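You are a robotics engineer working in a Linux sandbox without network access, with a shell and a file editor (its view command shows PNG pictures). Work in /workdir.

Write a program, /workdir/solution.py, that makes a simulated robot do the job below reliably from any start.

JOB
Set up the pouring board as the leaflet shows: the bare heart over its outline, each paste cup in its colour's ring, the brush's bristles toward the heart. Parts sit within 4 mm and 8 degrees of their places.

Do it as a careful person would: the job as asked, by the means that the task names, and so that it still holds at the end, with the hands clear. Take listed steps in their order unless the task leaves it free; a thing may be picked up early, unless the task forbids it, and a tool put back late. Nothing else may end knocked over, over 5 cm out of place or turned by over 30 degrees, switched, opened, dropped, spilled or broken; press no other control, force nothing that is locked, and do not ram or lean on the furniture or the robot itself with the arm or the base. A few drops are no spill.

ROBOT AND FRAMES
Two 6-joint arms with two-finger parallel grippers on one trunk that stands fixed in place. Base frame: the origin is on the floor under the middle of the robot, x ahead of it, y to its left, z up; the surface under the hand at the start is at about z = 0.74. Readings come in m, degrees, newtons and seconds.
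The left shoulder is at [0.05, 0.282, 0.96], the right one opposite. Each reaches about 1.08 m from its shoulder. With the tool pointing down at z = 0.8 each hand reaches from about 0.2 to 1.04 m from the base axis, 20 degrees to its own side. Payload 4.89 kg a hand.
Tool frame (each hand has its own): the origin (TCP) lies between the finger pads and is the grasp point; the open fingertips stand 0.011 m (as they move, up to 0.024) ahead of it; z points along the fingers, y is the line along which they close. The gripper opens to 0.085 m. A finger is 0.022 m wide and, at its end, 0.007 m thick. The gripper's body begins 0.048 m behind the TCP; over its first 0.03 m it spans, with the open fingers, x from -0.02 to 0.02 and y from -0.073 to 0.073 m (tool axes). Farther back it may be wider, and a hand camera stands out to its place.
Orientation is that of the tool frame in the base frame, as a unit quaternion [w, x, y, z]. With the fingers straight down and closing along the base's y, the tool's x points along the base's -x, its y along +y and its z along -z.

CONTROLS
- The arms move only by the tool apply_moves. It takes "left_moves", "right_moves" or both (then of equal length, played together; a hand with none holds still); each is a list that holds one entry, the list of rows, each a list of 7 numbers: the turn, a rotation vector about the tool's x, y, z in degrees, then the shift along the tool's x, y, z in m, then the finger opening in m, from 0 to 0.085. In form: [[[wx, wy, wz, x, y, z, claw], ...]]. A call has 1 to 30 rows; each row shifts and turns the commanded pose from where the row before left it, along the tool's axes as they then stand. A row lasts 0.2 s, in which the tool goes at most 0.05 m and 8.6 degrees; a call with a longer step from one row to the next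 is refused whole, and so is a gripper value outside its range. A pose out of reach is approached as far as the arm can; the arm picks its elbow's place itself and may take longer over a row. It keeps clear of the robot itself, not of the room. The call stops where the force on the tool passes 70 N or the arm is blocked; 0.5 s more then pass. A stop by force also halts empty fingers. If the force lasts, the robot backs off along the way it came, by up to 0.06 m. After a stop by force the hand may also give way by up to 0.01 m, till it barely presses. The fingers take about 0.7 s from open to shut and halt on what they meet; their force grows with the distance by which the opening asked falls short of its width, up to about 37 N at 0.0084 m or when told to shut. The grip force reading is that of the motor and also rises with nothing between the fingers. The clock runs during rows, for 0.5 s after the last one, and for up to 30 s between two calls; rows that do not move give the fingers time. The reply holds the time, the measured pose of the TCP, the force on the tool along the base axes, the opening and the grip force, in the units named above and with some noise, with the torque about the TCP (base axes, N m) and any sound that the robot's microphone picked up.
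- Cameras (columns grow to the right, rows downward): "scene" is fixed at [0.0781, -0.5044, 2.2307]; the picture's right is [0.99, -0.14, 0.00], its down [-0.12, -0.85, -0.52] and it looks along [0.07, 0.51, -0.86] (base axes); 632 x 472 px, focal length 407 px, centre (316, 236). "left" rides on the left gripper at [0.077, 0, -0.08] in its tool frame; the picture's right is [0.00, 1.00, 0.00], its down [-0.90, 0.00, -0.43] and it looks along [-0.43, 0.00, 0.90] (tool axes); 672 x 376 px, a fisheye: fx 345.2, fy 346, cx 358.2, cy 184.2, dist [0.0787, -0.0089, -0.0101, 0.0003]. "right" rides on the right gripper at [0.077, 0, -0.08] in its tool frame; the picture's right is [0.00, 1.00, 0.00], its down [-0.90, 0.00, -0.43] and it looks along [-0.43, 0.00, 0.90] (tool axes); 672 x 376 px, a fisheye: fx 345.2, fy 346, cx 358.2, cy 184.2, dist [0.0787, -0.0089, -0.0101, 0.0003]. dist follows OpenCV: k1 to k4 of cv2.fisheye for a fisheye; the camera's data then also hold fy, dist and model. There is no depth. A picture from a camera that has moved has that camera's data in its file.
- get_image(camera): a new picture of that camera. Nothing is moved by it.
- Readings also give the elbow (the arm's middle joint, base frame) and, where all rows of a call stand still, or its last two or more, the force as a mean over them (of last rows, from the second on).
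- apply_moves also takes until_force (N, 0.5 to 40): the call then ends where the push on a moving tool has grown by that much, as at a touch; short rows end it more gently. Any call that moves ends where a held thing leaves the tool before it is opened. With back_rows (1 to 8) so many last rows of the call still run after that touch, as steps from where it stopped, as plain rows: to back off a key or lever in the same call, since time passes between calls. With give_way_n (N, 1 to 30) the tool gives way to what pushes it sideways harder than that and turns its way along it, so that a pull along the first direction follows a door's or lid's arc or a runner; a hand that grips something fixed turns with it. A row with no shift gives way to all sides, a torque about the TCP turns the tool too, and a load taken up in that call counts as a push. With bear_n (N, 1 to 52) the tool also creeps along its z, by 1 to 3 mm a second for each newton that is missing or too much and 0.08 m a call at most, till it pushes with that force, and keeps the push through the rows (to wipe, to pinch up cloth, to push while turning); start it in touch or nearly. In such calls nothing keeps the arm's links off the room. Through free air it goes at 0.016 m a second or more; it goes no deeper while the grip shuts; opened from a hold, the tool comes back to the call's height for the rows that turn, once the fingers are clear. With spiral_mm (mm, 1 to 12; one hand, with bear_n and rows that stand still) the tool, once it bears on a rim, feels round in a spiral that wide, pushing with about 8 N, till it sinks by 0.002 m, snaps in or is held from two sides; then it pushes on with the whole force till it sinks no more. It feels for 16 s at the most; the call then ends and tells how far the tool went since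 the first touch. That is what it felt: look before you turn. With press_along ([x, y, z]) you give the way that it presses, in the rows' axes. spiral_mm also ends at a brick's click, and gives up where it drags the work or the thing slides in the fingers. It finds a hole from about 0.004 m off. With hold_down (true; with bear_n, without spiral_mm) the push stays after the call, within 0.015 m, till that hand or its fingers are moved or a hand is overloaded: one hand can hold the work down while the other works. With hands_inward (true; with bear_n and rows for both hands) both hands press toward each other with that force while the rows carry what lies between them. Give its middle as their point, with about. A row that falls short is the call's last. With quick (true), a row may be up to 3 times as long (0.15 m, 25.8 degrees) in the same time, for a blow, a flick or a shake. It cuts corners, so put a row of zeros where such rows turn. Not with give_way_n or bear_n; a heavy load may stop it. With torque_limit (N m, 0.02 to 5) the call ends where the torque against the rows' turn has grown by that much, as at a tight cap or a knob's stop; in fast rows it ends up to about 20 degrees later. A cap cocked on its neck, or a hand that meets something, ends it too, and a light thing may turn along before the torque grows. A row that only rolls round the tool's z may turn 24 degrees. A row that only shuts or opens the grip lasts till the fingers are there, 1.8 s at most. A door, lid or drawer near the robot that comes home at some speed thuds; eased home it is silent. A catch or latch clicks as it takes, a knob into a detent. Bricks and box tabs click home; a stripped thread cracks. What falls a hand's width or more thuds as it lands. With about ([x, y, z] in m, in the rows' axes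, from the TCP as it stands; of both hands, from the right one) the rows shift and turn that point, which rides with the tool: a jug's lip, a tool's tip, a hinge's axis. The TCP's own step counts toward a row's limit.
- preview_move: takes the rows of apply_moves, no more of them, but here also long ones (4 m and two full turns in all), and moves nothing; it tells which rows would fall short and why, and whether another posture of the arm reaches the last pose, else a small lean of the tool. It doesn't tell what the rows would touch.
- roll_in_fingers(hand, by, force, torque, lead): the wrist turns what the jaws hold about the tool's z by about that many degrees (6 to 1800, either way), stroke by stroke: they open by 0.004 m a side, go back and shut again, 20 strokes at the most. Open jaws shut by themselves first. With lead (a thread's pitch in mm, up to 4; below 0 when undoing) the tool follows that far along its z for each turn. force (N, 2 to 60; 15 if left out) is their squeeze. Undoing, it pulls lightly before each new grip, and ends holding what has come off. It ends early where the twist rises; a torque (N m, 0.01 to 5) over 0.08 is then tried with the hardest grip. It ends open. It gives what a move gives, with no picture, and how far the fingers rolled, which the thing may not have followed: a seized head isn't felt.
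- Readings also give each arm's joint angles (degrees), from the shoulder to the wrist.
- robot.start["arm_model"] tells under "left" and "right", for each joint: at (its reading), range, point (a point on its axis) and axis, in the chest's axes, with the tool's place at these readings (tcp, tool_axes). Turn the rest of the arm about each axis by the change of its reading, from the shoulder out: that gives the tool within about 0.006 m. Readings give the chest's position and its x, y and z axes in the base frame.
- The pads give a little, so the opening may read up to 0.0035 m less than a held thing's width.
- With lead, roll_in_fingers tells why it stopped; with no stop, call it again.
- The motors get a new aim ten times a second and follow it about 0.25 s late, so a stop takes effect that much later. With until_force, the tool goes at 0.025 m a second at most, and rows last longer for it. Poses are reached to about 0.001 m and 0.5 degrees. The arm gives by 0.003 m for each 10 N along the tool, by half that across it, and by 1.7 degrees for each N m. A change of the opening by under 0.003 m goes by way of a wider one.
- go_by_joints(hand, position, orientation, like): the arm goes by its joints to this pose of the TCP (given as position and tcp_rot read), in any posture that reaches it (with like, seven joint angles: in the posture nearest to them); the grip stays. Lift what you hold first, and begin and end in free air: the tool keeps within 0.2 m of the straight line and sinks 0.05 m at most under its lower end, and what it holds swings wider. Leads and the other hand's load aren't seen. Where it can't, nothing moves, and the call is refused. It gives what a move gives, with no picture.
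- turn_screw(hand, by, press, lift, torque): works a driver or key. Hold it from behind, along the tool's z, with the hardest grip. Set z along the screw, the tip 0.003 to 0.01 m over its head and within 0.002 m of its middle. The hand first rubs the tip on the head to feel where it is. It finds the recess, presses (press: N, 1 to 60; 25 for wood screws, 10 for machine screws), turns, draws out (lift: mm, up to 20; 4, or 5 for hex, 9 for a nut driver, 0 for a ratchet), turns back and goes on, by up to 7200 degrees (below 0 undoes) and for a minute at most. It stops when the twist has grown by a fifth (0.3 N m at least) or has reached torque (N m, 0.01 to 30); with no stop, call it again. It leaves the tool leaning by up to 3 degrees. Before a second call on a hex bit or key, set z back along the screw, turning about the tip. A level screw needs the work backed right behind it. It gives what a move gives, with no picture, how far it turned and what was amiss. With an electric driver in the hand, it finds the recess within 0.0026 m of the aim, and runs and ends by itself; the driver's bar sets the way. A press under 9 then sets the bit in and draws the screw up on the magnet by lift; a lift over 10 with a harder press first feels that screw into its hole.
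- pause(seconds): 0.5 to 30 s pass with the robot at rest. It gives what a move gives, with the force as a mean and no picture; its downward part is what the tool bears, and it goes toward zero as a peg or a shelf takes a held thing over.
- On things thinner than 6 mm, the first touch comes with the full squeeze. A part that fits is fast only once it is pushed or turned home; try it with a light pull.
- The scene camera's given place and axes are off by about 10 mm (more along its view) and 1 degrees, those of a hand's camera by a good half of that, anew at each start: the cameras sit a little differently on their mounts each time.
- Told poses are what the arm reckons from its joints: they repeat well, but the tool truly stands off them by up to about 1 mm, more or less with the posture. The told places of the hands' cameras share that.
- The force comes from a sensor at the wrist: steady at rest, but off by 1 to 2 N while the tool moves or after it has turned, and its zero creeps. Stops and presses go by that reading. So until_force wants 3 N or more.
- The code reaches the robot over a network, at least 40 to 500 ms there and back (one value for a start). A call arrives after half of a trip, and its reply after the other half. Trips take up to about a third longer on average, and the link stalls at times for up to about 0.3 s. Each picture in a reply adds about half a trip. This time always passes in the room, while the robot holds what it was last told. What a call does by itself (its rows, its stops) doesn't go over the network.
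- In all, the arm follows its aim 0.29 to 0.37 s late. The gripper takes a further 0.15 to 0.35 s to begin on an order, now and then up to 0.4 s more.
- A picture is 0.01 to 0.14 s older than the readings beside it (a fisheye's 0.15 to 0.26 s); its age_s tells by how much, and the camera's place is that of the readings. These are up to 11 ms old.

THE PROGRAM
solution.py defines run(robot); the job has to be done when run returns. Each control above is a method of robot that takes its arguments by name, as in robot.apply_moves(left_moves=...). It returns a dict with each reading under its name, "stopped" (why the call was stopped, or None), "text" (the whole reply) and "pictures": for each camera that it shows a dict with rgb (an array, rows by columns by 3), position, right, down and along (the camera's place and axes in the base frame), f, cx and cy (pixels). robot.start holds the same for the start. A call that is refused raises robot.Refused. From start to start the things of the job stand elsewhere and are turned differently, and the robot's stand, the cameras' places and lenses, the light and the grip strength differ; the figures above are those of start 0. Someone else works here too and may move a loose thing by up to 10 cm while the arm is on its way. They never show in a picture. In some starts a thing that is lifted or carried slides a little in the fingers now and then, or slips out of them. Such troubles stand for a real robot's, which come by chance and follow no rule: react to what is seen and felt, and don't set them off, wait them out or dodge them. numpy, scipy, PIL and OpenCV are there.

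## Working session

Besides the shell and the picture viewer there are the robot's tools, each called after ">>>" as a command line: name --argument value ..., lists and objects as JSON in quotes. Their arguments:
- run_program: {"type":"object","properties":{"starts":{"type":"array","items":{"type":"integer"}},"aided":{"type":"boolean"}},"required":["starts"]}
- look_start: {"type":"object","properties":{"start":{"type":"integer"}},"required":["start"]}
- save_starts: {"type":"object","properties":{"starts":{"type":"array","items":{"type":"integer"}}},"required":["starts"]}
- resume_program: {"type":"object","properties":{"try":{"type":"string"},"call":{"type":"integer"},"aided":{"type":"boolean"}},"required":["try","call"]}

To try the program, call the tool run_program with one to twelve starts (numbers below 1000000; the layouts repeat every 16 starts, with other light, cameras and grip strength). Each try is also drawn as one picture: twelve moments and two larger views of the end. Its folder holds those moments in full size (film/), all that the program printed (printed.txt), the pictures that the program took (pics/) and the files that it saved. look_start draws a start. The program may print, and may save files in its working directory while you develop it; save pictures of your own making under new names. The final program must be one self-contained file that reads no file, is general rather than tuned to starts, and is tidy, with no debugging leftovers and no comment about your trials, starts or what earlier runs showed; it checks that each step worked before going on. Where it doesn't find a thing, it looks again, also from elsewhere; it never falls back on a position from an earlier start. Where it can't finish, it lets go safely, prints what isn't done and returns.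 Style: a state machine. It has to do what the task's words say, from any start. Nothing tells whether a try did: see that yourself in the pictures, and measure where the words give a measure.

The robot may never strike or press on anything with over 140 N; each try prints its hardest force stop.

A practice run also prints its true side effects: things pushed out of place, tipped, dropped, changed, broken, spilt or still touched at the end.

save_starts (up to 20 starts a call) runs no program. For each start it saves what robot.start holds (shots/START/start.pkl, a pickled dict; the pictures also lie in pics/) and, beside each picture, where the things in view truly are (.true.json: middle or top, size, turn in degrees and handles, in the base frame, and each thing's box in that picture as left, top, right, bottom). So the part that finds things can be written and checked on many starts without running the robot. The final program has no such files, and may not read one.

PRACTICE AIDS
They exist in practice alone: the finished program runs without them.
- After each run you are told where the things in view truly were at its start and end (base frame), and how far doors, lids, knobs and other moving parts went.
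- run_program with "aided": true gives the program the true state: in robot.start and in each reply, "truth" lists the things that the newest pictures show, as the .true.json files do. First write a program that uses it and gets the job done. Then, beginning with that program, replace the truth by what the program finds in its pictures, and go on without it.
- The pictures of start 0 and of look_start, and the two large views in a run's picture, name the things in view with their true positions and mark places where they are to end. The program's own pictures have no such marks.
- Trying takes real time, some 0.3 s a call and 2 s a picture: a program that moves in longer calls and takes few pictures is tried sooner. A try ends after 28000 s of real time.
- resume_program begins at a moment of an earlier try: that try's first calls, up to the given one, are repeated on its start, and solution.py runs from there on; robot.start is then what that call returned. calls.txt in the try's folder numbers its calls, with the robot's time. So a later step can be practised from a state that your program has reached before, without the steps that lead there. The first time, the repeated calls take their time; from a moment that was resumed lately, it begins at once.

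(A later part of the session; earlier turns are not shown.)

```bash
cd /workdir && ls && ls src dev runs && wc -l src/*.py dev/*.py && cat src/00_head.py src/10_geometry.py src/20_arm.py
```

```text
dev
pics
runs
shots
solution.py
src
start0
v
dev:
aided1.py
build.py
c1.py
cal.pkl
cal2.pkl
collect.py
data.py
explore_base.py
geo0.py
h1.py
h2.py
hx.py
m1.py
m2.py
m3.py
m4.py
m5.py
mont.py
mosaic.py
plan0.py
pv.py
r1.py
show.py
st1.py

runs:
002_start7
003_start3
004_start2
005_start2
006_start12
006_start15
007_start0
007_start1
007_start10
007_start11
007_start14
007_start3
007_start4
007_start5
007_start6
007_start7
007_start8
007_start9
008_start0
008_start1
009_start17
009_start19
009_start22
009_start25
009_start26
010_start22

src:
00_head.py
10_geometry.py
20_arm.py
30_view.py
35_edges.py
40_things.py
55_hand.py
60_plan.py
   28 src/00_head.py
   78 src/10_geometry.py
  127 src/20_arm.py
   77 src/30_view.py
  232 src/35_edges.py
  256 src/40_things.py
   53 src/55_hand.py
   95 src/60_plan.py
   90 dev/aided1.py
    8 dev/build.py
   12 dev/c1.py
   55 dev/collect.py
    6 dev/data.py
   31 dev/explore_base.py
   44 dev/geo0.py
   10 dev/h1.py
   23 dev/h2.py
   58 dev/hx.py
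    8 dev/m1.py
   65 dev/m2.py
   14 dev/m3.py
   29 dev/m4.py
   13 dev/m5.py
   15 dev/mont.py
   18 dev/mosaic.py
   39 dev/plan0.py
   26 dev/pv.py
   13 dev/r1.py
   15 dev/show.py
   17 dev/st1.py
 1555 total
"""Set up the pouring board in the leaflet's order.

Four riser cups go over the discs, the heart onto the risers, the paste cups and the dropper into
their rings, the brush onto its rests and the stir stick into its slot.

Things are found in the hand cameras by their shapes and colours.  Each grasp and each path is
checked against the arm's reach and against what was seen on the table.  Lengths are in metres and
angles in radians unless a name says otherwise; a pose is a 4 x 4 matrix in the base frame.
"""
from dataclasses import dataclass, replace
from enum import Enum, auto
from itertools import product

import cv2
import numpy as np
from scipy.optimize import least_squares
from scipy.spatial.transform import Rotation

DEG = np.pi / 180
UP = np.array([0.0, 0.0, 1.0])
TABLE_Z = 0.74
OPEN = 0.085


class Trouble(Exception):
    """A step did not go as meant; the state machine decides how to go on."""


# ---------------------------------------------------------------------------------------------
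# Poses
# ---------------------------------------------------------------------------------------------

def shift(x=0.0, y=0.0, z=0.0):
    pose = np.eye(4)
    pose[:3, 3] = x, y, z
    return pose


def turn(x=0.0, y=0.0, z=0.0):
    """The pose of a rotation vector."""
    pose = np.eye(4)
    pose[:3, :3] = Rotation.from_rotvec([x, y, z]).as_matrix()
    return pose


def level(x, y, z, yaw=0.0):
    return shift(x, y, z) @ turn(z=yaw)


def pointing(point, heading=0.0, lean=0.0):
    """A tool pose with the fingers down, swung forward by lean; heading 0 has the camera behind."""
    return level(*point, heading) @ turn(y=-lean) @ np.diag([-1.0, 1.0, -1.0, 1.0])


def raised(pose, height):
    return shift(z=height) @ pose


def inverse(pose):
    return np.linalg.inv(pose)


def transform(pose, points):
    return np.asarray(points) @ pose[:3, :3].T + pose[:3, 3]


def unit(vectors):
    return vectors / (np.linalg.norm(vectors, axis=-1, keepdims=True) + 1e-12)


def wrap(angle):
    return (angle + np.pi) % (2 * np.pi) - np.pi


def yaw_of(pose):
    return np.arctan2(pose[1, 0], pose[0, 0])


def apart(a, b):
    """The level distance between two poses."""
    return float(np.linalg.norm(a[:2, 3] - b[:2, 3]))


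def rotvec(matrix):
    return Rotation.from_matrix(matrix[..., :3, :3]).as_rotvec()


def between(start, end, step=0.04, swing=7 * DEG, long_way=False, eased=False):
    """Poses on the straight line from start to end; the turn about the vertical is kept apart."""
    _, _, twist, scalar = Rotation.from_matrix(end[:3, :3] @ start[:3, :3].T).as_quat()
    yaw = wrap(2 * np.arctan2(twist, scalar))
    if long_way:
        yaw -= np.copysign(2 * np.pi, yaw)
    tilt = rotvec(start[:3, :3].T @ turn(z=-yaw)[:3, :3] @ end[:3, :3])
    travel = end[:3, 3] - start[:3, 3]
    count = int(max(np.linalg.norm(travel) / step, (abs(yaw) + np.linalg.norm(tilt)) / swing)) + 1
    part = np.arange(1, count + 1)[:, None] / count
    if eased:
        part = (1 - np.cos(np.pi * part)) / 2
    poses = np.tile(np.eye(4), (count, 1, 1))
    poses[:, :3, :3] = (Rotation.from_rotvec(part * yaw * UP).as_matrix() @ start[:3, :3]
                        @ Rotation.from_rotvec(part * tilt).as_matrix())
    poses[:, :3, 3] = start[:3, 3] + part * travel
    return poses


# ---------------------------------------------------------------------------------------------
# The arm's reach and bulk
# ---------------------------------------------------------------------------------------------

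SHOULDER = np.array([0.06, 0.42, 0.96])
UPPER_ARM, FOREARM, WRIST_ASIDE, WRIST_LINK, HAND_LENGTH = 0.425, 0.392, 0.134, 0.1, 0.242
JOINT_RANGE = np.array([[-165, 165], [-90, 108], [12, 150], [-61, 268], [-165, 165],
                        [-170, 170]]) * DEG
WRIST_LOCK = 9 * DEG


def solve_arm(side, poses, wrist):
    """Joint angles for tool poses, whether each is within reach, and balls that cover the links.

    wrist is the sign of the fifth joint.  The right arm is the mirror image of the left one.
    """
    mirror = np.array([1.0, 1.0 if side == "left" else -1.0, 1.0])
    tool_x, tool_z, tcp = (poses[:, :3, k] * mirror for k in (0, 2, 3))
    centre = tcp - HAND_LENGTH * tool_z
    offset = centre - SHOULDER
    radius = np.maximum(np.hypot(offset[:, 0], offset[:, 1]), 1.5 * WRIST_ASIDE)
    q1 = -np.arctan2(offset[:, 1], offset[:, 0]) - np.arcsin(WRIST_ASIDE / radius)
    ahead = np.stack([np.cos(q1), -np.sin(q1), 0 * q1], 1)
    aside = np.cross(UP, ahead)
    q5 = wrist * np.arccos(np.clip(-(tool_z * aside).sum(1), -1, 1))
    pitch = np.arctan2(wrist * (tool_z * ahead).sum(1), -wrist * tool_z[:, 2])
    link = np.cos(pitch)[:, None] * ahead + np.sin(pitch)[:, None] * UP
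    forearm_end = centre - WRIST_LINK * link + WRIST_ASIDE * aside
    out, up = ((forearm_end - SHOULDER) * ahead).sum(1), forearm_end[:, 2] - SHOULDER[2]
    bend = (out ** 2 + up ** 2 - UPPER_ARM ** 2 - FOREARM ** 2) / (2 * UPPER_ARM * FOREARM)
    q3 = np.arccos(np.clip(bend, -1, 1))
    q2 = np.arctan2(out, up) - np.arctan2(FOREARM * np.sin(q3), UPPER_ARM + FOREARM * np.cos(q3))
    q4 = wrap(pitch + q2 + q3 - 100 * DEG) + 100 * DEG
    q6 = np.arctan2((tool_x * np.cross(tool_z, link)).sum(1), -(tool_x * link).sum(1))
    joints = np.stack([q1, q2, q3, q4, q5, q6], 1)
    reached = ((joints > JOINT_RANGE[:, 0]) & (joints < JOINT_RANGE[:, 1])).all(1)
    reached &= (abs(q5) > WRIST_LOCK) & (radius > 0.25)

    elbow = SHOULDER + UPPER_ARM * (np.sin(q2)[:, None] * ahead + np.cos(q2)[:, None] * UP)
    centres = [forearm_end + part * (elbow - forearm_end) for part in (0, 0.12, 0.25, 0.4, 0.6)]
    centres += [forearm_end + across * aside for across in (0.025, -0.045, -0.09)]
    centres += [centre - back * link for back in (0.125, 0.09, 0.045, 0)] + [centre - 0.025 * tool_z]
    balls = np.concatenate([np.stack(centres, 1) * mirror,
                            np.full((len(poses), len(centres), 1), 0.047)], 2)
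    return joints, reached, balls


def fingertip(gap):
    """How far the fingertips stand ahead of the TCP at this opening."""
    return float(np.interp(gap, [0, 0.02, 0.04, 0.06, 0.075, 0.085],
                           [0.0245, 0.0242, 0.0226, 0.0192, 0.0148, 0.011]))


def gripper_balls(gap):
    """Balls (x, y, z, radius) in the tool frame that cover the gripper and its camera."""
    half, tip = gap / 2, fingertip(gap)
    joint = np.array([half + 0.025, tip - 0.048])
    knuckle = np.array([0.0555 + 0.1 * gap, -0.061 - 0.28 * gap])
    finger = [(x, half + 0.004, tip - 0.0035, 0.004) for x in (-0.008, 0, 0.008)]
    for x in (-1, 1):
        finger += [(x * 0.0055, half + 0.0065, tip - back, 0.0068) for back in (0.012, 0.022, 0.032)]
        finger += [(x * 0.009, half + 0.01, tip - 0.043, 0.008)]
        finger += [(x * 0.007, *(joint + part * (knuckle - joint)), 0.008)
                   for part in (0, 0.33, 0.67, 1)]
    finger += [(0, 0.017, -0.064, 0.017), (0, 0.024, -0.085, 0.021)]
    body = [(0, 0, -back, 0.041) for back in (0.125, 0.15, 0.175, 0.2)]
    body += [(0.083, 0, -0.098, 0.022), (0.052, 0, -0.112, 0.012), (-0.04, 0, -0.1, 0.027)]
    return np.vstack([finger, np.array(finger) * [1, -1, 1, 1], body])


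# ---------------------------------------------------------------------------------------------
# Solids to keep clear of
# ---------------------------------------------------------------------------------------------

class Convex:
    """The space behind some planes, each given by a point and its outward normal."""

    def __init__(self, pose, planes, centre=(0, 0, 0), extent=np.inf):
        points, normals = (np.array(column, float) for column in zip(*planes))
        self.normals = unit(normals) @ pose[:3, :3].T
        self.offsets = (transform(pose, points) * self.normals).sum(1)
        self.centre, self.extent = transform(pose, centre), extent

    def distance(self, points):
        return (points @ self.normals.T - self.offsets).max(-1)


class Cone:
    """An upright cut cone between two heights of a pose."""

    def __init__(self, pose, x, y, heights, radii):
        self.centre = transform(pose, (x, y, np.mean(heights)))
        self.half = (heights[1] - heights[0]) / 2
        self.radii = radii
        self.extent = np.hypot(self.half, max(radii))

    def distance(self, points):
        offset = points - self.centre
        radius = np.interp(offset[..., 2], (-self.half, self.half), self.radii)
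        beside = np.hypot(offset[..., 0], offset[..., 1]) - radius
        beyond = abs(offset[..., 2]) - self.half
        return (np.hypot(np.maximum(beside, 0), np.maximum(beyond, 0))
                + np.minimum(np.maximum(beside, beyond), 0))


def box(pose, low, high):
    planes = [(high, axis) for axis in np.eye(3)] + [(low, -axis) for axis in np.eye(3)]
    return Convex(pose, planes, np.add(low, high) / 2, np.linalg.norm(np.subtract(high, low)) / 2)


def clearance(balls, solids, limit=0.04):
    """For each set of balls (sets x balls x 4) the least gap to the solids, up to a limit."""
    points, radii = balls[..., :3].reshape(-1, 3), balls[..., 3].ravel()
    gaps = np.full(len(points), limit)
    for solid in solids:
        reach = solid.extent + radii + limit
        near = np.flatnonzero(((points - solid.centre) ** 2).sum(1) < reach ** 2)
        gaps[near] = np.minimum(gaps[near], solid.distance(points[near]) - radii[near])
    return gaps.reshape(balls.shape[:2]).min(1)


def placed_balls(poses, balls):
    """Balls given in a frame, at each pose of that frame."""
    centres = balls[:, :3] @ poses[:, :3, :3].transpose(0, 2, 1) + poses[:, None, :3, 3]
    return np.concatenate([centres, np.broadcast_to(balls[:, 3:], (len(poses), len(balls), 1))], 2)
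```

```bash
cd /workdir && cat src/30_view.py src/35_edges.py
```

```text
# ---------------------------------------------------------------------------------------------
# Pictures
# ---------------------------------------------------------------------------------------------

def nudge(values):
    """The pose of a shift followed by a rotation vector."""
    return shift(*values[:3]) @ turn(*values[3:])


def colour_channels(rgb):
    """Lightness, red less blue and red less green, balanced so that the table is (1, 0, 0)."""
    image = cv2.GaussianBlur(rgb.astype(np.float32), (0, 0), 0.7)
    pixels = image[::4, ::4].reshape(-1, 3)
    high, low = pixels.max(1), pixels.min(1)
    plain = pixels[(low > 0.66 * high) & (low > np.percentile(low, 40))]
    image /= np.median(plain, axis=0) if len(plain) > 100 else np.percentile(high, 70)
    light = image.mean(2)
    tints = [cv2.GaussianBlur(image[..., 0] - image[..., k], (0, 0), 0.6) / (light + 0.15) for k in (2, 1)]
    return np.dstack([light, *tints])


class View:
    """A picture of a hand's fisheye camera, with the hand as it stood."""

    def __init__(self, picture, hand):
        self.mount, self.tool = hand.mount, hand.pose
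        self.told = shift(*picture["position"])
        axes = np.array([picture["right"], picture["down"], picture["along"]]).T
        self.told[:3, :3] = Rotation.from_matrix(axes).as_matrix()
        self.focal = np.array([picture["f"], picture["fy"]])
        self.centre = np.array([picture["cx"], picture["cy"]])
        self.lens = np.append(picture["dist"][::-1], 1.0)
        self.channels = colour_channels(picture["rgb"])
        self.free = self.beside_balls(placed_balls(hand.pose[None], gripper_balls(hand.gap))[0])

    @property
    def pose(self):
        return self.told @ nudge(self.mount)

    @property
    def eye(self):
        return self.pose[:3, 3]

    def project(self, points):
        pose = self.pose
        local = (points - pose[:3, 3]) @ pose[:3, :3]
        radius = np.hypot(local[..., 0], local[..., 1]) + 1e-12
        angle = np.minimum(np.arctan2(radius, local[..., 2]), 1.2)
        scale = angle * np.polyval(self.lens, angle ** 2) / radius
        return local[..., :2] * scale[..., None] * self.focal + self.centre

    def beside_balls(self, balls):
        """Ones where the picture is not covered by the balls."""
        free = np.ones(self.channels.shape[:2], np.float32)
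        ranges = np.linalg.norm(balls[:, :3] - self.eye, axis=1)
        ahead = (balls[:, :3] - self.eye) @ self.pose[:3, 2] > np.maximum(balls[:, 3], 0.3 * ranges)
        for ball, distance in zip(balls[ahead], ranges[ahead]):
            radius = 1.1 * self.focal[0] * np.arcsin(ball[3] / distance) + 3
            cv2.circle(free, self.project(ball[:3]).round().astype(int).tolist(), int(radius), 0, -1)
        return free

    @staticmethod
    def sample(image, pixels):
        """The image at an array of pixels with two leading axes; zero outside."""
        return cv2.remap(image, pixels.astype(np.float32), None, cv2.INTER_LINEAR)

    def shows(self, pixels):
        return self.sample(self.free, pixels) > 0.99

    def unhidden(self, points, solids):
        """Which points have none of the solids between them and the camera."""
        eye = self.eye
        parts = 1 - np.geomspace(0.02, 0.9, 40)
        probes = eye + parts[None, :, None] * (points - eye)[:, None]
        return clearance(np.pad(probes, ((0, 0), (0, 0), (0, 1))), solids, 0.001) > 0


# ---------------------------------------------------------------------------------------------
# Edges: a thing is found where the edges that it should show are in the picture
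#
# An edge point is a row of place (3), outward direction (3) and contrast (5).  A contrast weighs
# the step in the three colour channels from outside to inside, then a step of any kind, so that a
# clear edge gives about 1; its last number is the point's weight.
# ---------------------------------------------------------------------------------------------

DARK = (-4.0, 0, 0, 0, 1)
RED = (0, 0, 2.5, 0, 1)
GOLD = (0, 3.0, 0, 0, 1)
WOOD = (0, 7.0, 0, 0, 1)
BLUE = (0, -3.0, 0, 0, 1)
PALE_BLUE = (0, -10.0, -7.0, 0, 1)
PLAIN = (0, 0, 0, 6.0, 1)
FAINT = (0, 0, 0, 10.0, 0.3)


def circle(x, y, radius, count=36):
    """An outline: points in the plane z = 0, in order, and their outward normals."""
    angles = np.arange(count) * 2 * np.pi / count
    normals = np.c_[np.cos(angles), np.sin(angles), np.zeros(count)]
    return (x, y, 0) + radius * normals, normals


def rectangle(low, high, step=0.005):
    corners = np.array([(*low, 0), (high[0], low[1], 0), (*high, 0), (low[0], high[1], 0)], float)
    sides = [np.linspace(a, b, int(np.linalg.norm(b - a) / step) + 3)
             for a, b in zip(corners, np.roll(corners, -1, 0))]
    normals = [np.tile(np.cross(unit(side[-1] - side[0]), UP), (len(side), 1)) for side in sides]
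    return np.vstack(sides), np.vstack(normals)


def edge_points(points, tangents, outward, eye, contrast):
    across = unit(np.cross(tangents, points - eye))
    across *= np.where((across * outward).sum(1, keepdims=True) < 0, -1, 1)
    return np.hstack([points, across, np.tile(contrast, (len(points), 1))])


def silhouette(outline, heights, eye, contrast, flare=0.0, band=False):
    """The edges of an outline drawn upward, wider by flare on top; a band has no end faces."""
    foot, normals = outline[0] + heights[0] * UP, outline[1]
    rise = heights[1] - heights[0]
    top = foot + flare * normals + rise * UP
    facing = ((eye - foot) * (normals - flare / max(rise, 1e-6) * UP)).sum(1)
    front, tangents = facing > 0, np.cross(UP, normals)
    edges = []
    for points, sign in ((foot, -1), (top, 1)):
        shown = front != (not band and sign * (eye[2] - points[0, 2]) > 0)
        edges.append(edge_points(points, tangents, normals + sign * UP, eye, contrast)[shown])
    count = int(rise / 0.006)
    for k in np.flatnonzero(front != np.roll(front, 1)) if count else ():
        outward = normals[k] + normals[k - 1]
        k = k if abs(facing[k]) < abs(facing[k - 1]) else k - 1
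        points = foot[k] + (np.arange(count)[:, None] + 0.5) / count * (top[k] - foot[k])
        edges.append(edge_points(points, top[k] - foot[k], outward, eye, contrast))
    return np.vstack(edges)


def moved_edges(pose, edges):
    return np.hstack([transform(pose, edges[:, :3]), edges[:, 3:6] @ pose[:3, :3].T, edges[:, 6:]])


def edges_in(view, thing, pose):
    return moved_edges(pose, thing.edges(transform(inverse(pose), view.eye)))


def response(steps, edges):
    """How well colour steps (edge x any x channel) match the edges' contrasts."""
    return ((steps * edges[:, None, 6:9]).sum(-1)
            + edges[:, None, 9] * np.linalg.norm(steps * (1, 0.7, 0.7), axis=-1))


def sweep(view, thing, guess, frame, spans, grain=3.5):
    """The (score, pose) that matches best on a grid of shifts and turns in the frame's axes."""
    step = grain * np.linalg.norm(guess[:3, 3] - view.eye) / view.focal[0]
    steps = [step] * 3 + [min(step / thing.size, 12 * DEG)] * 3
    axes = [np.arange(-int(span / size), int(span / size) + 1) * size for span, size in zip(spans, steps)]
    shifts = np.array(list(product(*axes[:3]))) @ frame[:3, :3].T
    best = (-np.inf, guess)
    for angles in product(*axes[3:]):
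        pose = frame @ turn(*angles) @ inverse(frame) @ guess
        edges = edges_in(view, thing, pose)
        edges = edges[::1 + len(edges) // 130]
        inside, outside = (view.project((edges[:, :3] + side * edges[:, 3:6])[:, None] + shifts)
                           for side in (-0.8 * step, 0.8 * step))
        match = response(view.sample(view.channels, inside) - view.sample(view.channels, outside), edges)
        match = np.where(view.shows(inside) & view.shows(outside), np.tanh(match), 0.15)
        scores = edges[:, 10] @ match / edges[:, 10].sum()
        k = scores.argmax()
        if scores[k] > best[0]:
            best = (scores[k], shift(*shifts[k]) @ pose)
    return best


@dataclass
class Marks:
    """Edge points of a thing, in its frame, and where a view shows them."""
    view: View
    points: np.ndarray
    pixels: np.ndarray
    normals: np.ndarray
    weights: np.ndarray
    expected: float
    whole: float

    def errors(self, pose):
        return ((self.view.project(transform(pose, self.points)) - self.pixels) * self.normals).sum(1)


def measure(view, thing, pose, window, solids=()):
    """Look across each edge of the thing for its step in colour, up to window pixels away."""
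    edges = edges_in(view, thing, pose)
    pixels = view.project(edges[:, :3])
    normals = unit(view.project(edges[:, :3] + 1e-4 * edges[:, 3:6]) - pixels)
    offsets = np.arange(-window - 2, window + 2.1, 0.5)
    line = pixels[:, None] + offsets[:, None] * normals[:, None]
    visible = view.shows(line).all(1) & view.unhidden(edges[:, :3], solids)
    along = normals[:, None, ::-1] * (1, -1)
    profile = sum(view.sample(view.channels, line + k * along) for k in (-1, 0, 1)) / 3
    match = response((profile[:, :-6] + profile[:, 1:-5] - profile[:, 5:-1] - profile[:, 6:]) / 2, edges)
    offsets = offsets[3:-3]
    peaks = (match[:, 1:-1] >= match[:, :-2]) & (match[:, 1:-1] > match[:, 2:])
    worth = np.tanh(match[:, 1:-1] / 1.5) * (1 - 0.4 * (offsets[1:-1] / window) ** 2) * peaks
    rows, best = np.arange(len(edges)), worth.argmax(1) + 1
    before, peak, after = (match[rows, best + k] for k in (-1, 0, 1))
    offset = offsets[best] + 0.25 * (after - before) / np.maximum(2 * peak - before - after, 1e-6)
    found = visible & peaks[rows, best - 1] & (peak > 0.25)
    return Marks(view, transform(inverse(pose), edges[found, :3]), (pixels + offset[:, None] * normals)[found],
                 normals[found], (edges[:, 10] * np.minimum(peak / 0.6, 1))[found],
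                 edges[visible, 10].sum(), edges[:, 10].sum())


def adjust(errors, weights, spreads, softness):
    """The values, held near zero by their spreads, at which most pixel errors vanish."""
    spreads = np.asarray(spreads, float)
    values, free = np.zeros(len(spreads)), np.flatnonzero(spreads)
    for _ in range(5):
        now = errors(values)
        slopes = np.array([errors(values + 1e-5 * (np.arange(len(values)) == k)) - now for k in free]) / 1e-5
        pull = slopes * weights / (1 + (now / softness) ** 2)
        hold = spreads[free] ** -2.0
        values[free] -= np.linalg.solve(pull @ slopes.T + np.diag(hold), pull @ now + hold * values[free])
    return values


@dataclass
class Sight:
    """A fitted pose, the share of the visible edges that agree, and the share that is visible."""
    pose: np.ndarray
    support: float
    seen: float

    @property
    def sure(self):
        return self.support > 0.55 and self.seen > 0.3


def fit(views, thing, guess, frame, spreads, solids=(), windows=(5, 3)):
    """Move the thing from the guess, along and about the frame's axes, till its edges match."""
    def placed(values):
        return frame @ nudge(values) @ inverse(frame) @ guess

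    pose = guess
    for window in windows:
        marks = [measure(view, thing, pose, window, solids) for view in views]
        weights = np.concatenate([mark.weights for mark in marks])
        pose = placed(adjust(lambda values: np.concatenate([mark.errors(placed(values)) for mark in marks]),
                             weights, spreads, window / 3))
    errors = np.concatenate([mark.errors(pose) for mark in marks])
    expected = sum(mark.expected for mark in marks)
    return Sight(pose, weights @ np.exp(-(errors / 1.8) ** 4) / max(expected, 1e-6),
                 expected / sum(mark.whole for mark in marks))


def track(view, thing, guess, reach=0.012, swing=6 * DEG, solids=()):
    """Find a thing that lies on its support near the guess."""
    spans = np.array([reach, reach, 0, 0, 0, swing if thing.turns(guess) else 0])
    pose = sweep(view, thing, guess, shift(*guess[:3, 3]), spans)[1]
    return fit([view], thing, pose, shift(*pose[:3, 3]), np.minimum(spans, [0.01] * 3 + [0.1] * 3), solids)


def blobs(view, contrast, height, radius, count):
    """The places at a height where the picture most shows a spot of that contrast and radius."""
    step = min(radius / 4, 0.005)
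    xs, ys = (np.arange(middle - 0.5, middle + 0.5, step) for middle in view.eye[:2])
    places = np.stack(np.broadcast_arrays(xs[:, None], ys, height), -1)
    pixels = view.project(places)
    shown = view.shows(pixels).astype(np.float32)
    image = np.clip(view.sample(view.channels, pixels) @ np.float32(contrast[:3]) - contrast[0], -1, 2)
    inner, outer = (cv2.GaussianBlur(image * shown, (0, 0), sigma)
                    / (cv2.GaussianBlur(shown, (0, 0), sigma) + 0.02)
                    for sigma in (0.6 * radius / step, 1.3 * radius / step))
    spots = (inner - outer) * shown
    peaks = (spots >= cv2.dilate(spots, np.ones((5, 5)))) & (spots > 0.08)
    return places[peaks][np.argsort(-spots[peaks])[:count]]


def discover(view, thing, resting, skip=lambda place: False):
    """Sights of a thing anywhere in the view; resting is its pose but for place and heading."""
    point, radius, contrast, count = thing.mark
    point = transform(resting, point)
    rough = []
    for place in blobs(view, contrast, point[2], radius, count):
        if not skip(place):
            guess = shift(*place - point) @ resting
            spans = (0.45 * radius, 0.45 * radius, 0, 0, 0, thing.turns(resting))
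            rough.append(sweep(view, thing, guess, shift(*place), spans, grain=thing.grain))
    sights = [track(view, thing, pose, 0.005, 4 * DEG) for score, pose in rough if score > 0.25]
    return [sight for sight in sights if sight.sure]


def calibrate(views, board, mounts):
    """Fit the board's pose and the cameras' mounts together; return the support of each view."""
    poses = [track(view, board, board.pose, 0.02, 4 * DEG).pose for view in views]
    start, zero = board.pose, [mount.copy() for mount in mounts]

    def apply(values):
        board.pose = start @ level(values[0], values[1], 0, values[2])
        for mount, was, change in zip(mounts, zero, values[3:].reshape(-1, 6)):
            mount[:] = was + change
        return np.concatenate([mark.errors(board.pose) for mark in marks])

    for window in (6, 3, 2):
        marks = [measure(view, board, pose, window) for view, pose in zip(views, poses)]
        weights = np.concatenate([mark.weights for mark in marks])
        spreads = [0.02, 0.02, 0.1] + ([0.005] * 3 + [0.01] * 3) * len(mounts)
        apply(adjust(apply, weights, spreads, window / 3))
        poses = [board.pose] * len(views)
    return [mark.weights @ (abs(mark.errors(board.pose)) < 1.5) / max(mark.expected, 1e-6) for mark in marks]
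```

```bash
cd /workdir && cat src/40_things.py src/55_hand.py src/60_plan.py
```

```text
# ---------------------------------------------------------------------------------------------
# The things of the job
# ---------------------------------------------------------------------------------------------

BOARD_Z = 0.754
GEO=dict(dr=0.021,dz=0.003,df=-0.0006,ub=0.022,ro=0.028,rz=0.012,kw=0.013,kh=0.01,kz=0.028)
DISCS = [(-0.119, 0.037), (-0.031, 0.037), (-0.106, -0.030), (-0.044, -0.030)]
RINGS = {"silver": (0.062, 0.003), "gold": (0.132, 0.075), "red": (0.062, 0.075),
         "blue": (0.132, 0.003)}
HEART_PLACE, BRUSH_PLACE, STICK_PLACE = (-0.075, -0.0127), (0.070, -0.098), (0.132, -0.055)
LEANS = np.array([0, 15, -15, 30, -30, 42, -42, 54, -54]) * DEG


@dataclass
class Stance:
    """How the tool comes to a part: (pose, opening) steps from clear of it to just short of shut."""
    steps: list
    cost: float = 0.0
    wrist: int = 1
    joints: np.ndarray = None

    @property
    def hover(self):
        return self.steps[0][0]

    @property
    def grasp(self):
        return self.steps[-1][0]


class Thing:
    """Something of known shape; its pose is None until it has been found.

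    mark is a spot to look for first: its place, radius and contrast, and how many such to try.
    """
    grain = 3.5

    def __init__(self, name):
        self.name, self.pose = name, None

    def turns(self, pose):
        """How far it may be turned about the vertical, either way, before it looks the same."""
        return np.pi


class Board(Thing):
    """The frame lies in the middle of the top face."""
    size, grain = 0.17, 6
    mark = ((*RINGS["gold"], 0.01), 0.028, GOLD, 4)

    def edges(self, eye):
        line, normals = heart_outline(100)
        line, tangents = line + (*HEART_PLACE, 0), np.cross(UP, normals)
        edges = [edge_points(line + 0.0012 * outward, tangents, outward, eye, (*DARK[:4], 0.5))[k::2]
                 for k, outward in enumerate((normals, -normals))]
        edges += [silhouette(circle(x, y, GEO['dr'], 20), (0, GEO['dz']), eye, DARK, GEO['df']) for x, y in DISCS]
        edges += [silhouette(circle(*RINGS[colour], GEO['ub'] if colour == "blue" else GEO['ro'], 28), (0, GEO['rz']),
                             eye, contrast)
                  for colour, contrast in (("silver", DARK), ("gold", GOLD), ("red", RED), ("blue", BLUE))]
        x, y = STICK_PLACE
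        edges.append(silhouette(rectangle((x - GEO['kw'], y - GEO['kh']), (x + GEO['kw'], y + GEO['kh'])), (0, GEO['kz']), eye, DARK))
        return np.vstack(edges)

    def solids(self):
        x, y = STICK_PLACE
        solids = [box(self.pose, (-0.17, -0.115, -0.014), (0.17, 0.115, 0)),
                  box(self.pose, (x - 0.013, y - 0.01, 0), (x + 0.013, y + 0.01, 0.028))]
        solids += [box(self.pose, (x - 0.004, -0.109, 0), (x + 0.004, -0.087, 0.02)) for x in (0.03, 0.11)]
        solids += [Cone(self.pose, *RINGS[colour], (0, 0.012), [0.022 if colour == "blue" else 0.028] * 2)
                   for colour in RINGS]
        return solids


class Holder(Thing):
    """The stand on which brush and stick come; the frame lies on the table."""
    BRUSH, STICK = shift(-0.02, -0.013, 0.028), shift(0.062, 0.019, 0.012)

    def solids(self):
        return [box(self.pose, (-0.08, -0.032, 0), (0.08, 0.004, 0.012)),
                box(self.pose, (0.044, 0.004, 0), (0.08, 0.032, 0.04)),
                *(box(self.pose, (x - 0.004, -0.024, 0), (x + 0.004, -0.002, 0.032)) for x in (-0.06, 0.02))]


class Rest(Thing):
    """The block on which the heart comes; the frame lies on the table."""

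    def solids(self):
        return [box(self.pose, (-0.045, -0.04, 0), (0.045, 0.04, 0.032))]

    def top(self):
        return transform(self.pose, list(product((-0.045, 0.045), (-0.04, 0.04), [0.032])))


class Leaflet(Thing):
    """The frame lies in the middle of the foot line, with y toward the wall."""

    def solids(self):
        face = (0, -0.265, 0.193)
        return [Convex(self.pose, [((0, -0.005, 0), face), ((0.215, 0, 0), (1, 0, 0)), ((0, 0, 0.27), UP)]),
                Convex(self.pose, [((0, -0.04, 0), face), ((-0.3, 0, 0), (1, 0, 0)), ((0, 0, 0.3), UP)]),
                Convex(self.pose, [((0, 0.2, 0), (0, -1, 0))])]


class Part(Thing):
    """A thing to be moved.  A grip is the tool's pose in the part's frame."""
    spins = (0.0,)
    wrists = (1,)
    lift = 0.03
    hover = 0.075

    def stances(self, pose, grip, opening):
        """The ways to hold the part by this grip where it stands at pose."""
        grasps = [pose @ turn(z=spin) @ grip for spin in self.spins]
        return [Stance([(grasp @ shift(z=-self.hover), opening), (grasp, opening)]) for grasp in grasps]


class Round(Part):
    """An upright turned shape of (height, radius) points; the frame lies in its foot."""
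    spins = np.arange(0, 360, 15) * DEG

    def solids(self):
        return [Cone(self.pose, 0, 0, (low[0], high[0]), (low[1], high[1]))
                for low, high in zip(self.profile, self.profile[1:])]

    def balls(self):
        heights, radii = np.array(self.profile).T
        return np.array([(r * np.cos(a), r * np.sin(a), z, 0.006)
                         for z in np.linspace(0.004, heights[-1] - 0.004, 5)
                         for r in [np.interp(z, heights, radii) - 0.005] for a in np.arange(8) * np.pi / 4])

    def grips(self):
        return [(pointing((0, 0, self.grip_height), 0, lean), abs(lean) * (1.0 if lean > 0 else 1.1))
                for lean in LEANS]


class Riser(Round):
    profile = [(0, 0.026), (0.04, 0.0195)]
    grip_height, width, wide, release = 0.038, 0.046, 0.075, 0.062

    def top(self):
        return transform(self.pose, circle(0, 0, 0.0195)[0] + 0.04 * UP)


class PasteCup(Round):
    profile = [(0, 0.019), (0.057, 0.0275)]
    grip_height, width, wide, release = 0.052, 0.055, 0.08, 0.067


class Dropper(Round):
    profile = [(0, 0.0165), (0.055, 0.0165), (0.066, 0.0105), (0.078, 0.0105), (0.098, 0.003)]
    grip_height, width, wide, release = 0.054, 0.033, 0.06, 0.045


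class Brush(Part):
    """The frame lies in the middle, with the bristles toward -x."""
    width, wide, release = 0.008, 0.035, 0.024

    def solids(self):
        return [box(self.pose, (-0.08, -0.004, -0.004), (0.08, 0.004, 0.004))]

    def balls(self):
        return np.array([(x, 0, 0, 0.006) for x in np.linspace(-0.076, 0.076, 17)])

    def grips(self):
        return [(pointing((0, 0, 0.0135 - 0.003 * abs(lean)), heading, lean), abs(lean))
                for heading in (0, np.pi) for lean in LEANS[:7]]


class Stick(Part):
    """The frame lies in the lower end, with x across the flat side."""
    width, wide, release = 0.002, 0.03, 0.02
    spins = (0.0, np.pi)
    lift = 0.042
    hover = 0.06

    def solids(self):
        return [box(self.pose, (-0.007, -0.004, 0), (0.007, 0.004, 0.114))]

    def balls(self):
        return np.array([(0, 0, z, 0.006) for z in np.linspace(0.005, 0.109, 12)])

    def grips(self):
        return [(pointing((0, 0, 0.1), 0, lean), abs(lean)) for lean in LEANS[:7]]


def heart_outline(count=120):
    """Points on the heart's edge and their outward normals; the tip points along -y."""
    side, tip = 0.105, np.array([0, -0.082])
    along = (np.arange(count // 5) + 0.5) / (count // 5)
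    arc = -np.pi / 4 + np.pi * (np.arange(3 * count // 10) + 0.5) / (3 * count // 10)
    normals = np.vstack([np.tile(unit(np.array([1.0, -1.0])), (len(along), 1)),
                         np.c_[np.cos(arc), np.sin(arc)]])
    points = np.vstack([tip + side * along[:, None] * unit(np.ones(2)),
                        tip + side * np.array([0.5, 1.5]) / np.sqrt(2) + side / 2 * normals[len(along):]])
    return tuple(np.pad(np.vstack([half, half[::-1] * [-1, 1]]), ((0, 0), (0, 1)))
                 for half in (points, normals))


class Heart(Part):
    """The frame lies in the middle, with the tip toward -y.

    It is too wide for the jaws, so it is pinched by an edge.  The gripper fits over the table only
    with its fingers pitched down; the lower finger lifts the edge till the heart lies at that pitch.
    """
    width, wide, release = 0.007, 0.007, 0.007
    lift = 0.025
    PITCHES = [(tilt * DEG, entry * DEG) for entry in (16, 24, 30, 36, 42)
               for tilt in (10, 16, 22, 28, 34) if entry - 21 < tilt < entry]
    LOBE, RADIUS, HALF = np.array([0.0371, 0.0294, 0]), 0.0525, 0.0035

    def __init__(self, name, bearers):
        super().__init__(name)
        self.bearers = bearers

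    def solids(self):
        square = self.pose @ level(0, -0.082, 0, np.pi / 4)
        return [box(square, (0, 0, -self.HALF), (0.105, 0.105, self.HALF)),
                *(Cone(self.pose, side * self.LOBE[0], self.LOBE[1], (-self.HALF, self.HALF), [self.RADIUS] * 2)
                  for side in (-1, 1))]

    def balls(self):
        edge = heart_outline(40)[0]
        points = np.vstack([scale * edge[::skip] for scale, skip in ((0.96, 1), (0.7, 2), (0.4, 3))])
        return np.c_[points, np.full(len(points), 0.005)]

    def grips(self):
        spots = [(self.LOBE * [side, 1, 1] + self.RADIUS * np.array([np.cos(a), np.sin(a), 0]), a)
                 for side, angles in ((1, range(-45, 11, 11)), (-1, range(170, 226, 11)))
                 for a in np.array(angles) * DEG]
        spots += [((0.007 * np.cos(a), -0.071 + 0.007 * np.sin(a), 0), a) for a in np.arange(230, 311, 10) * DEG]
        return [(pointing(spot, normal + np.pi, np.pi / 2) @ turn(z=roll), 0.0)
                for spot, normal in spots for roll in (np.pi / 2, -np.pi / 2)]

    def stances(self, pose, grip, opening):
        flat = pose @ grip
        edge = level(*flat[:3, 3] - self.HALF * UP, np.arctan2(flat[1, 2], flat[0, 2]))
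        tops = np.vstack([thing.top() for thing in self.bearers if apart(thing.pose, pose) < 0.1])
        arm = transform(inverse(edge), tops)[:, 0].max()

        def tool(tilt, pitch, gap, play=0.0):
            """The tool whose lower pad bears the heart's edge, with the heart tilted about its support."""
            pad = edge @ shift(x=arm) @ turn(y=tilt) @ shift(x=-arm) @ turn(y=pitch - tilt)
            return pad @ shift(z=gap / 2 - self.HALF - play) @ inverse(edge) @ flat, gap

        stances = []
        for tilt, entry in self.PITCHES:
            wide = 0.017 + 0.028 * np.tan(entry)
            under = tool(0, entry, wide, 0.0045)[0]
            outside = under @ shift(z=-0.036)
            steps = [(raised(outside, 0.08), wide), (outside, wide), (under, wide)]
            steps += [tool(part * tilt, entry + part * (tilt - entry), wide + part * (0.013 - wide))
                      for part in (0, 0.33, 0.67)]
            stances.append(Stance(steps + [(tool(tilt, tilt, self.width)[0], 0.013)], 2 * tilt + entry))
        return stances


# ---------------------------------------------------------------------------------------------
# A hand
# ---------------------------------------------------------------------------------------------

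class Hand:
    def __init__(self, robot, side):
        self.robot, self.side = robot, side
        self.sign = 1 if side == "left" else -1
        self.shoulder = SHOULDER * [1, self.sign, 1]
        self.opening = OPEN
        self.read(robot.start)

    def read(self, reply):
        scalar, *vector = reply[f"{self.side}_tcp_rot"]
        self.pose = shift(*reply[f"{self.side}_position"])
        self.pose[:3, :3] = Rotation.from_quat([*vector, scalar]).as_matrix()
        self.joints = np.delete(reply[f"{self.side}_joint angles"], 2) * DEG
        self.wrist = 1 if self.joints[4] > 0 else -1
        self.gap = reply[f"{self.side}_finger_gap"]
        self.force = np.array(reply[f"{self.side}_wrist_force"])
        self.reply = reply

    def play(self, steps, **options):
        """Run (pose, opening) steps as the rows of one call; return why it stopped early, or None."""
        rows, last = [], self.pose
        for pose, opening in steps:
            change, last = inverse(last) @ pose, pose
            rows.append([float(value) for value in (*rotvec(change) / DEG, *change[:3, 3], opening)])
        self.read(self.robot.apply_moves(**{f"{self.side}_moves": [rows]}, **options))
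        self.opening = opening
        return self.reply["stopped"]

    def go(self, end, long_way=False, pace=1.0, **options):
        """Move along a straight line, starting and ending softly."""
        for stop in between(self.pose, end, 0.8 * pace, 140 * DEG * pace, long_way):
            poses = [*between(self.pose, stop, 0.03 * pace, 5.3 * DEG * pace, eased=True), stop]
            stopped = self.play([(pose, self.opening) for pose in poses], **options)
            if stopped:
                return stopped
        return None

    def grip(self, opening):
        return self.play([(self.pose, opening)] * 2)

    def flip(self, pose, wrist):
        """Go by the joints to a pose with the wrist bent the other way."""
        joints = solve_arm(self.side, pose[None], wrist)[0][0]
        *vector, scalar = Rotation.from_matrix(pose[:3, :3]).as_quat()
        self.read(self.robot.go_by_joints(hand=self.side, position=pose[:3, 3].tolist(),
                                          orientation=[float(v) for v in (scalar, *vector)],
                                          like=np.insert(joints / DEG, 2, 0).tolist()))


# ---------------------------------------------------------------------------------------------
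# Planning
# ---------------------------------------------------------------------------------------------

NEAR_GAP, TRAVEL_GAP = 0.003, 0.02


def bulk(hand, poses, wrist, tool_balls):
    """Joint angles, reach and the balls of arm, gripper and load at each pose."""
    joints, reached, arm = solve_arm(hand.side, poses, wrist)
    return joints, reached, np.concatenate([arm, placed_balls(poses, tool_balls)], 1)


def load_balls(part, grip):
    return placed_balls(inverse(grip)[None], part.balls())[0]


def strain(joints):
    """How awkward joint angles are: near a limit, stretched out or near the wrist's lock."""
    room = np.minimum(joints - JOINT_RANGE[:, 0], JOINT_RANGE[:, 1] - joints).min(-1)
    room = np.minimum(room, abs(joints[..., 4]) - WRIST_LOCK)
    return np.maximum(0, 1 - room / (20 * DEG)) ** 2


def rate_stances(hand, part, pose, grip, opening, solids):
    """The stances at which this hand can take or leave the part, each with its cost and joints."""
    rated = []
    for wrist in part.wrists:
        stances = part.stances(pose, grip, opening)
        lifted = np.array([raised(stance.grasp, part.lift) for stance in stances])
        held = np.vstack([gripper_balls(part.width), load_balls(part, grip)])
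        joints, reached, balls = bulk(hand, lifted, wrist, held)
        for stance, angles, ok, held_balls in zip(stances, joints, reached, balls):
            if not ok:
                continue
            poses, gaps = zip(*spread(stance.steps))
            path, ok, arm = solve_arm(hand.side, np.array(poses), wrist)
            if not ok.all():
                continue
            tool = np.array([placed_balls(p[None], gripper_balls(g))[0] for p, g in zip(poses, gaps)])
            gap = min(clearance(np.concatenate([arm, tool], 1), solids).min(),
                      clearance(held_balls[None], solids)[0])
            if gap > NEAR_GAP:
                cost = stance.cost + strain(path).max() + 3 * max(0, 1 - gap / 0.014) ** 2
                rated.append(replace(stance, cost=cost + 0.3 * (wrist < 0), wrist=wrist, joints=angles))
    return sorted(rated, key=lambda stance: stance.cost)


def spread(steps, step=0.02):
    """The (pose, opening) steps with more of them in between."""
    dense = [steps[0]]
    for (start, was), (end, gap) in zip(steps, steps[1:]):
        poses = between(start, end, step)
        dense += zip(poses, np.linspace(was, gap, len(poses) + 1)[1:])
    return dense


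def transfers(hand, part, source, target, solids):
    """The (cost, grip, stance at source, stance at target) ways to move a part, cheapest first."""
    ways = []
    for grip, cost in part.grips():
        takes = rate_stances(hand, part, source, grip, part.wide, solids)
        leaves = rate_stances(hand, part, target, grip, part.release, solids) if takes else []
        ways += [(cost + take.cost + leave.cost + 0.08 * abs(take.joints - leave.joints).sum()
                  + 0.03 * abs(take.joints - hand.joints).sum(), grip, take, leave)
                 for take, leave in product(takes[:12], leaves[:12]) if take.wrist == leave.wrist]
    return sorted(ways, key=lambda way: way[0])


def route(hand, start, end, wrist, tool_balls, solids):
    """Legs of poses from start to end that keep clear of the solids, as low as may be; or None."""
    def gap_along(poses):
        joints, reached, balls = bulk(hand, poses, wrist, tool_balls)
        smooth = reached.all() and abs(np.diff(joints, axis=0)).max(initial=0) < 20 * DEG
        return clearance(balls, solids).min() if smooth else -np.inf

    def climbs(pose, height):
        """Poses at that height that can be reached from pose, straight up or drawn in."""
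        inward = np.append(unit(hand.shoulder[:2] - pose[:2, 3]), 0)
        wanted = min(gap_along(pose[None]), TRAVEL_GAP) - 0.004
        tops = [shift(*(pull * inward + (height - pose[2, 3]) * UP)) @ pose for pull in (0, 0.06, 0.15)]
        return [top for top in tops if gap_along(between(pose, top, 0.015)) > wanted]

    ends = np.array([start, end])
    wanted = min(clearance(bulk(hand, ends, wrist, tool_balls)[2], solids).min(), TRAVEL_GAP) - 0.002
    if apart(start, end) < 0.03 and gap_along(np.r_[ends[:1], between(start, end, 0.01, 3 * DEG)]) > wanted:
        return [(end, False)]
    for rise in (0, 0.015, 0.03, 0.05, 0.08, 0.12, 0.17, 0.24):
        height = max(start[2, 3], end[2, 3]) + rise
        for first, last, long_way in product(climbs(start, height), climbs(end, height), (False, True)):
            if gap_along(np.r_[[first], between(first, last, 0.02, 4 * DEG, long_way)]) > TRAVEL_GAP:
                return [(first, False), (last, long_way), (end, False)]
    return None
```

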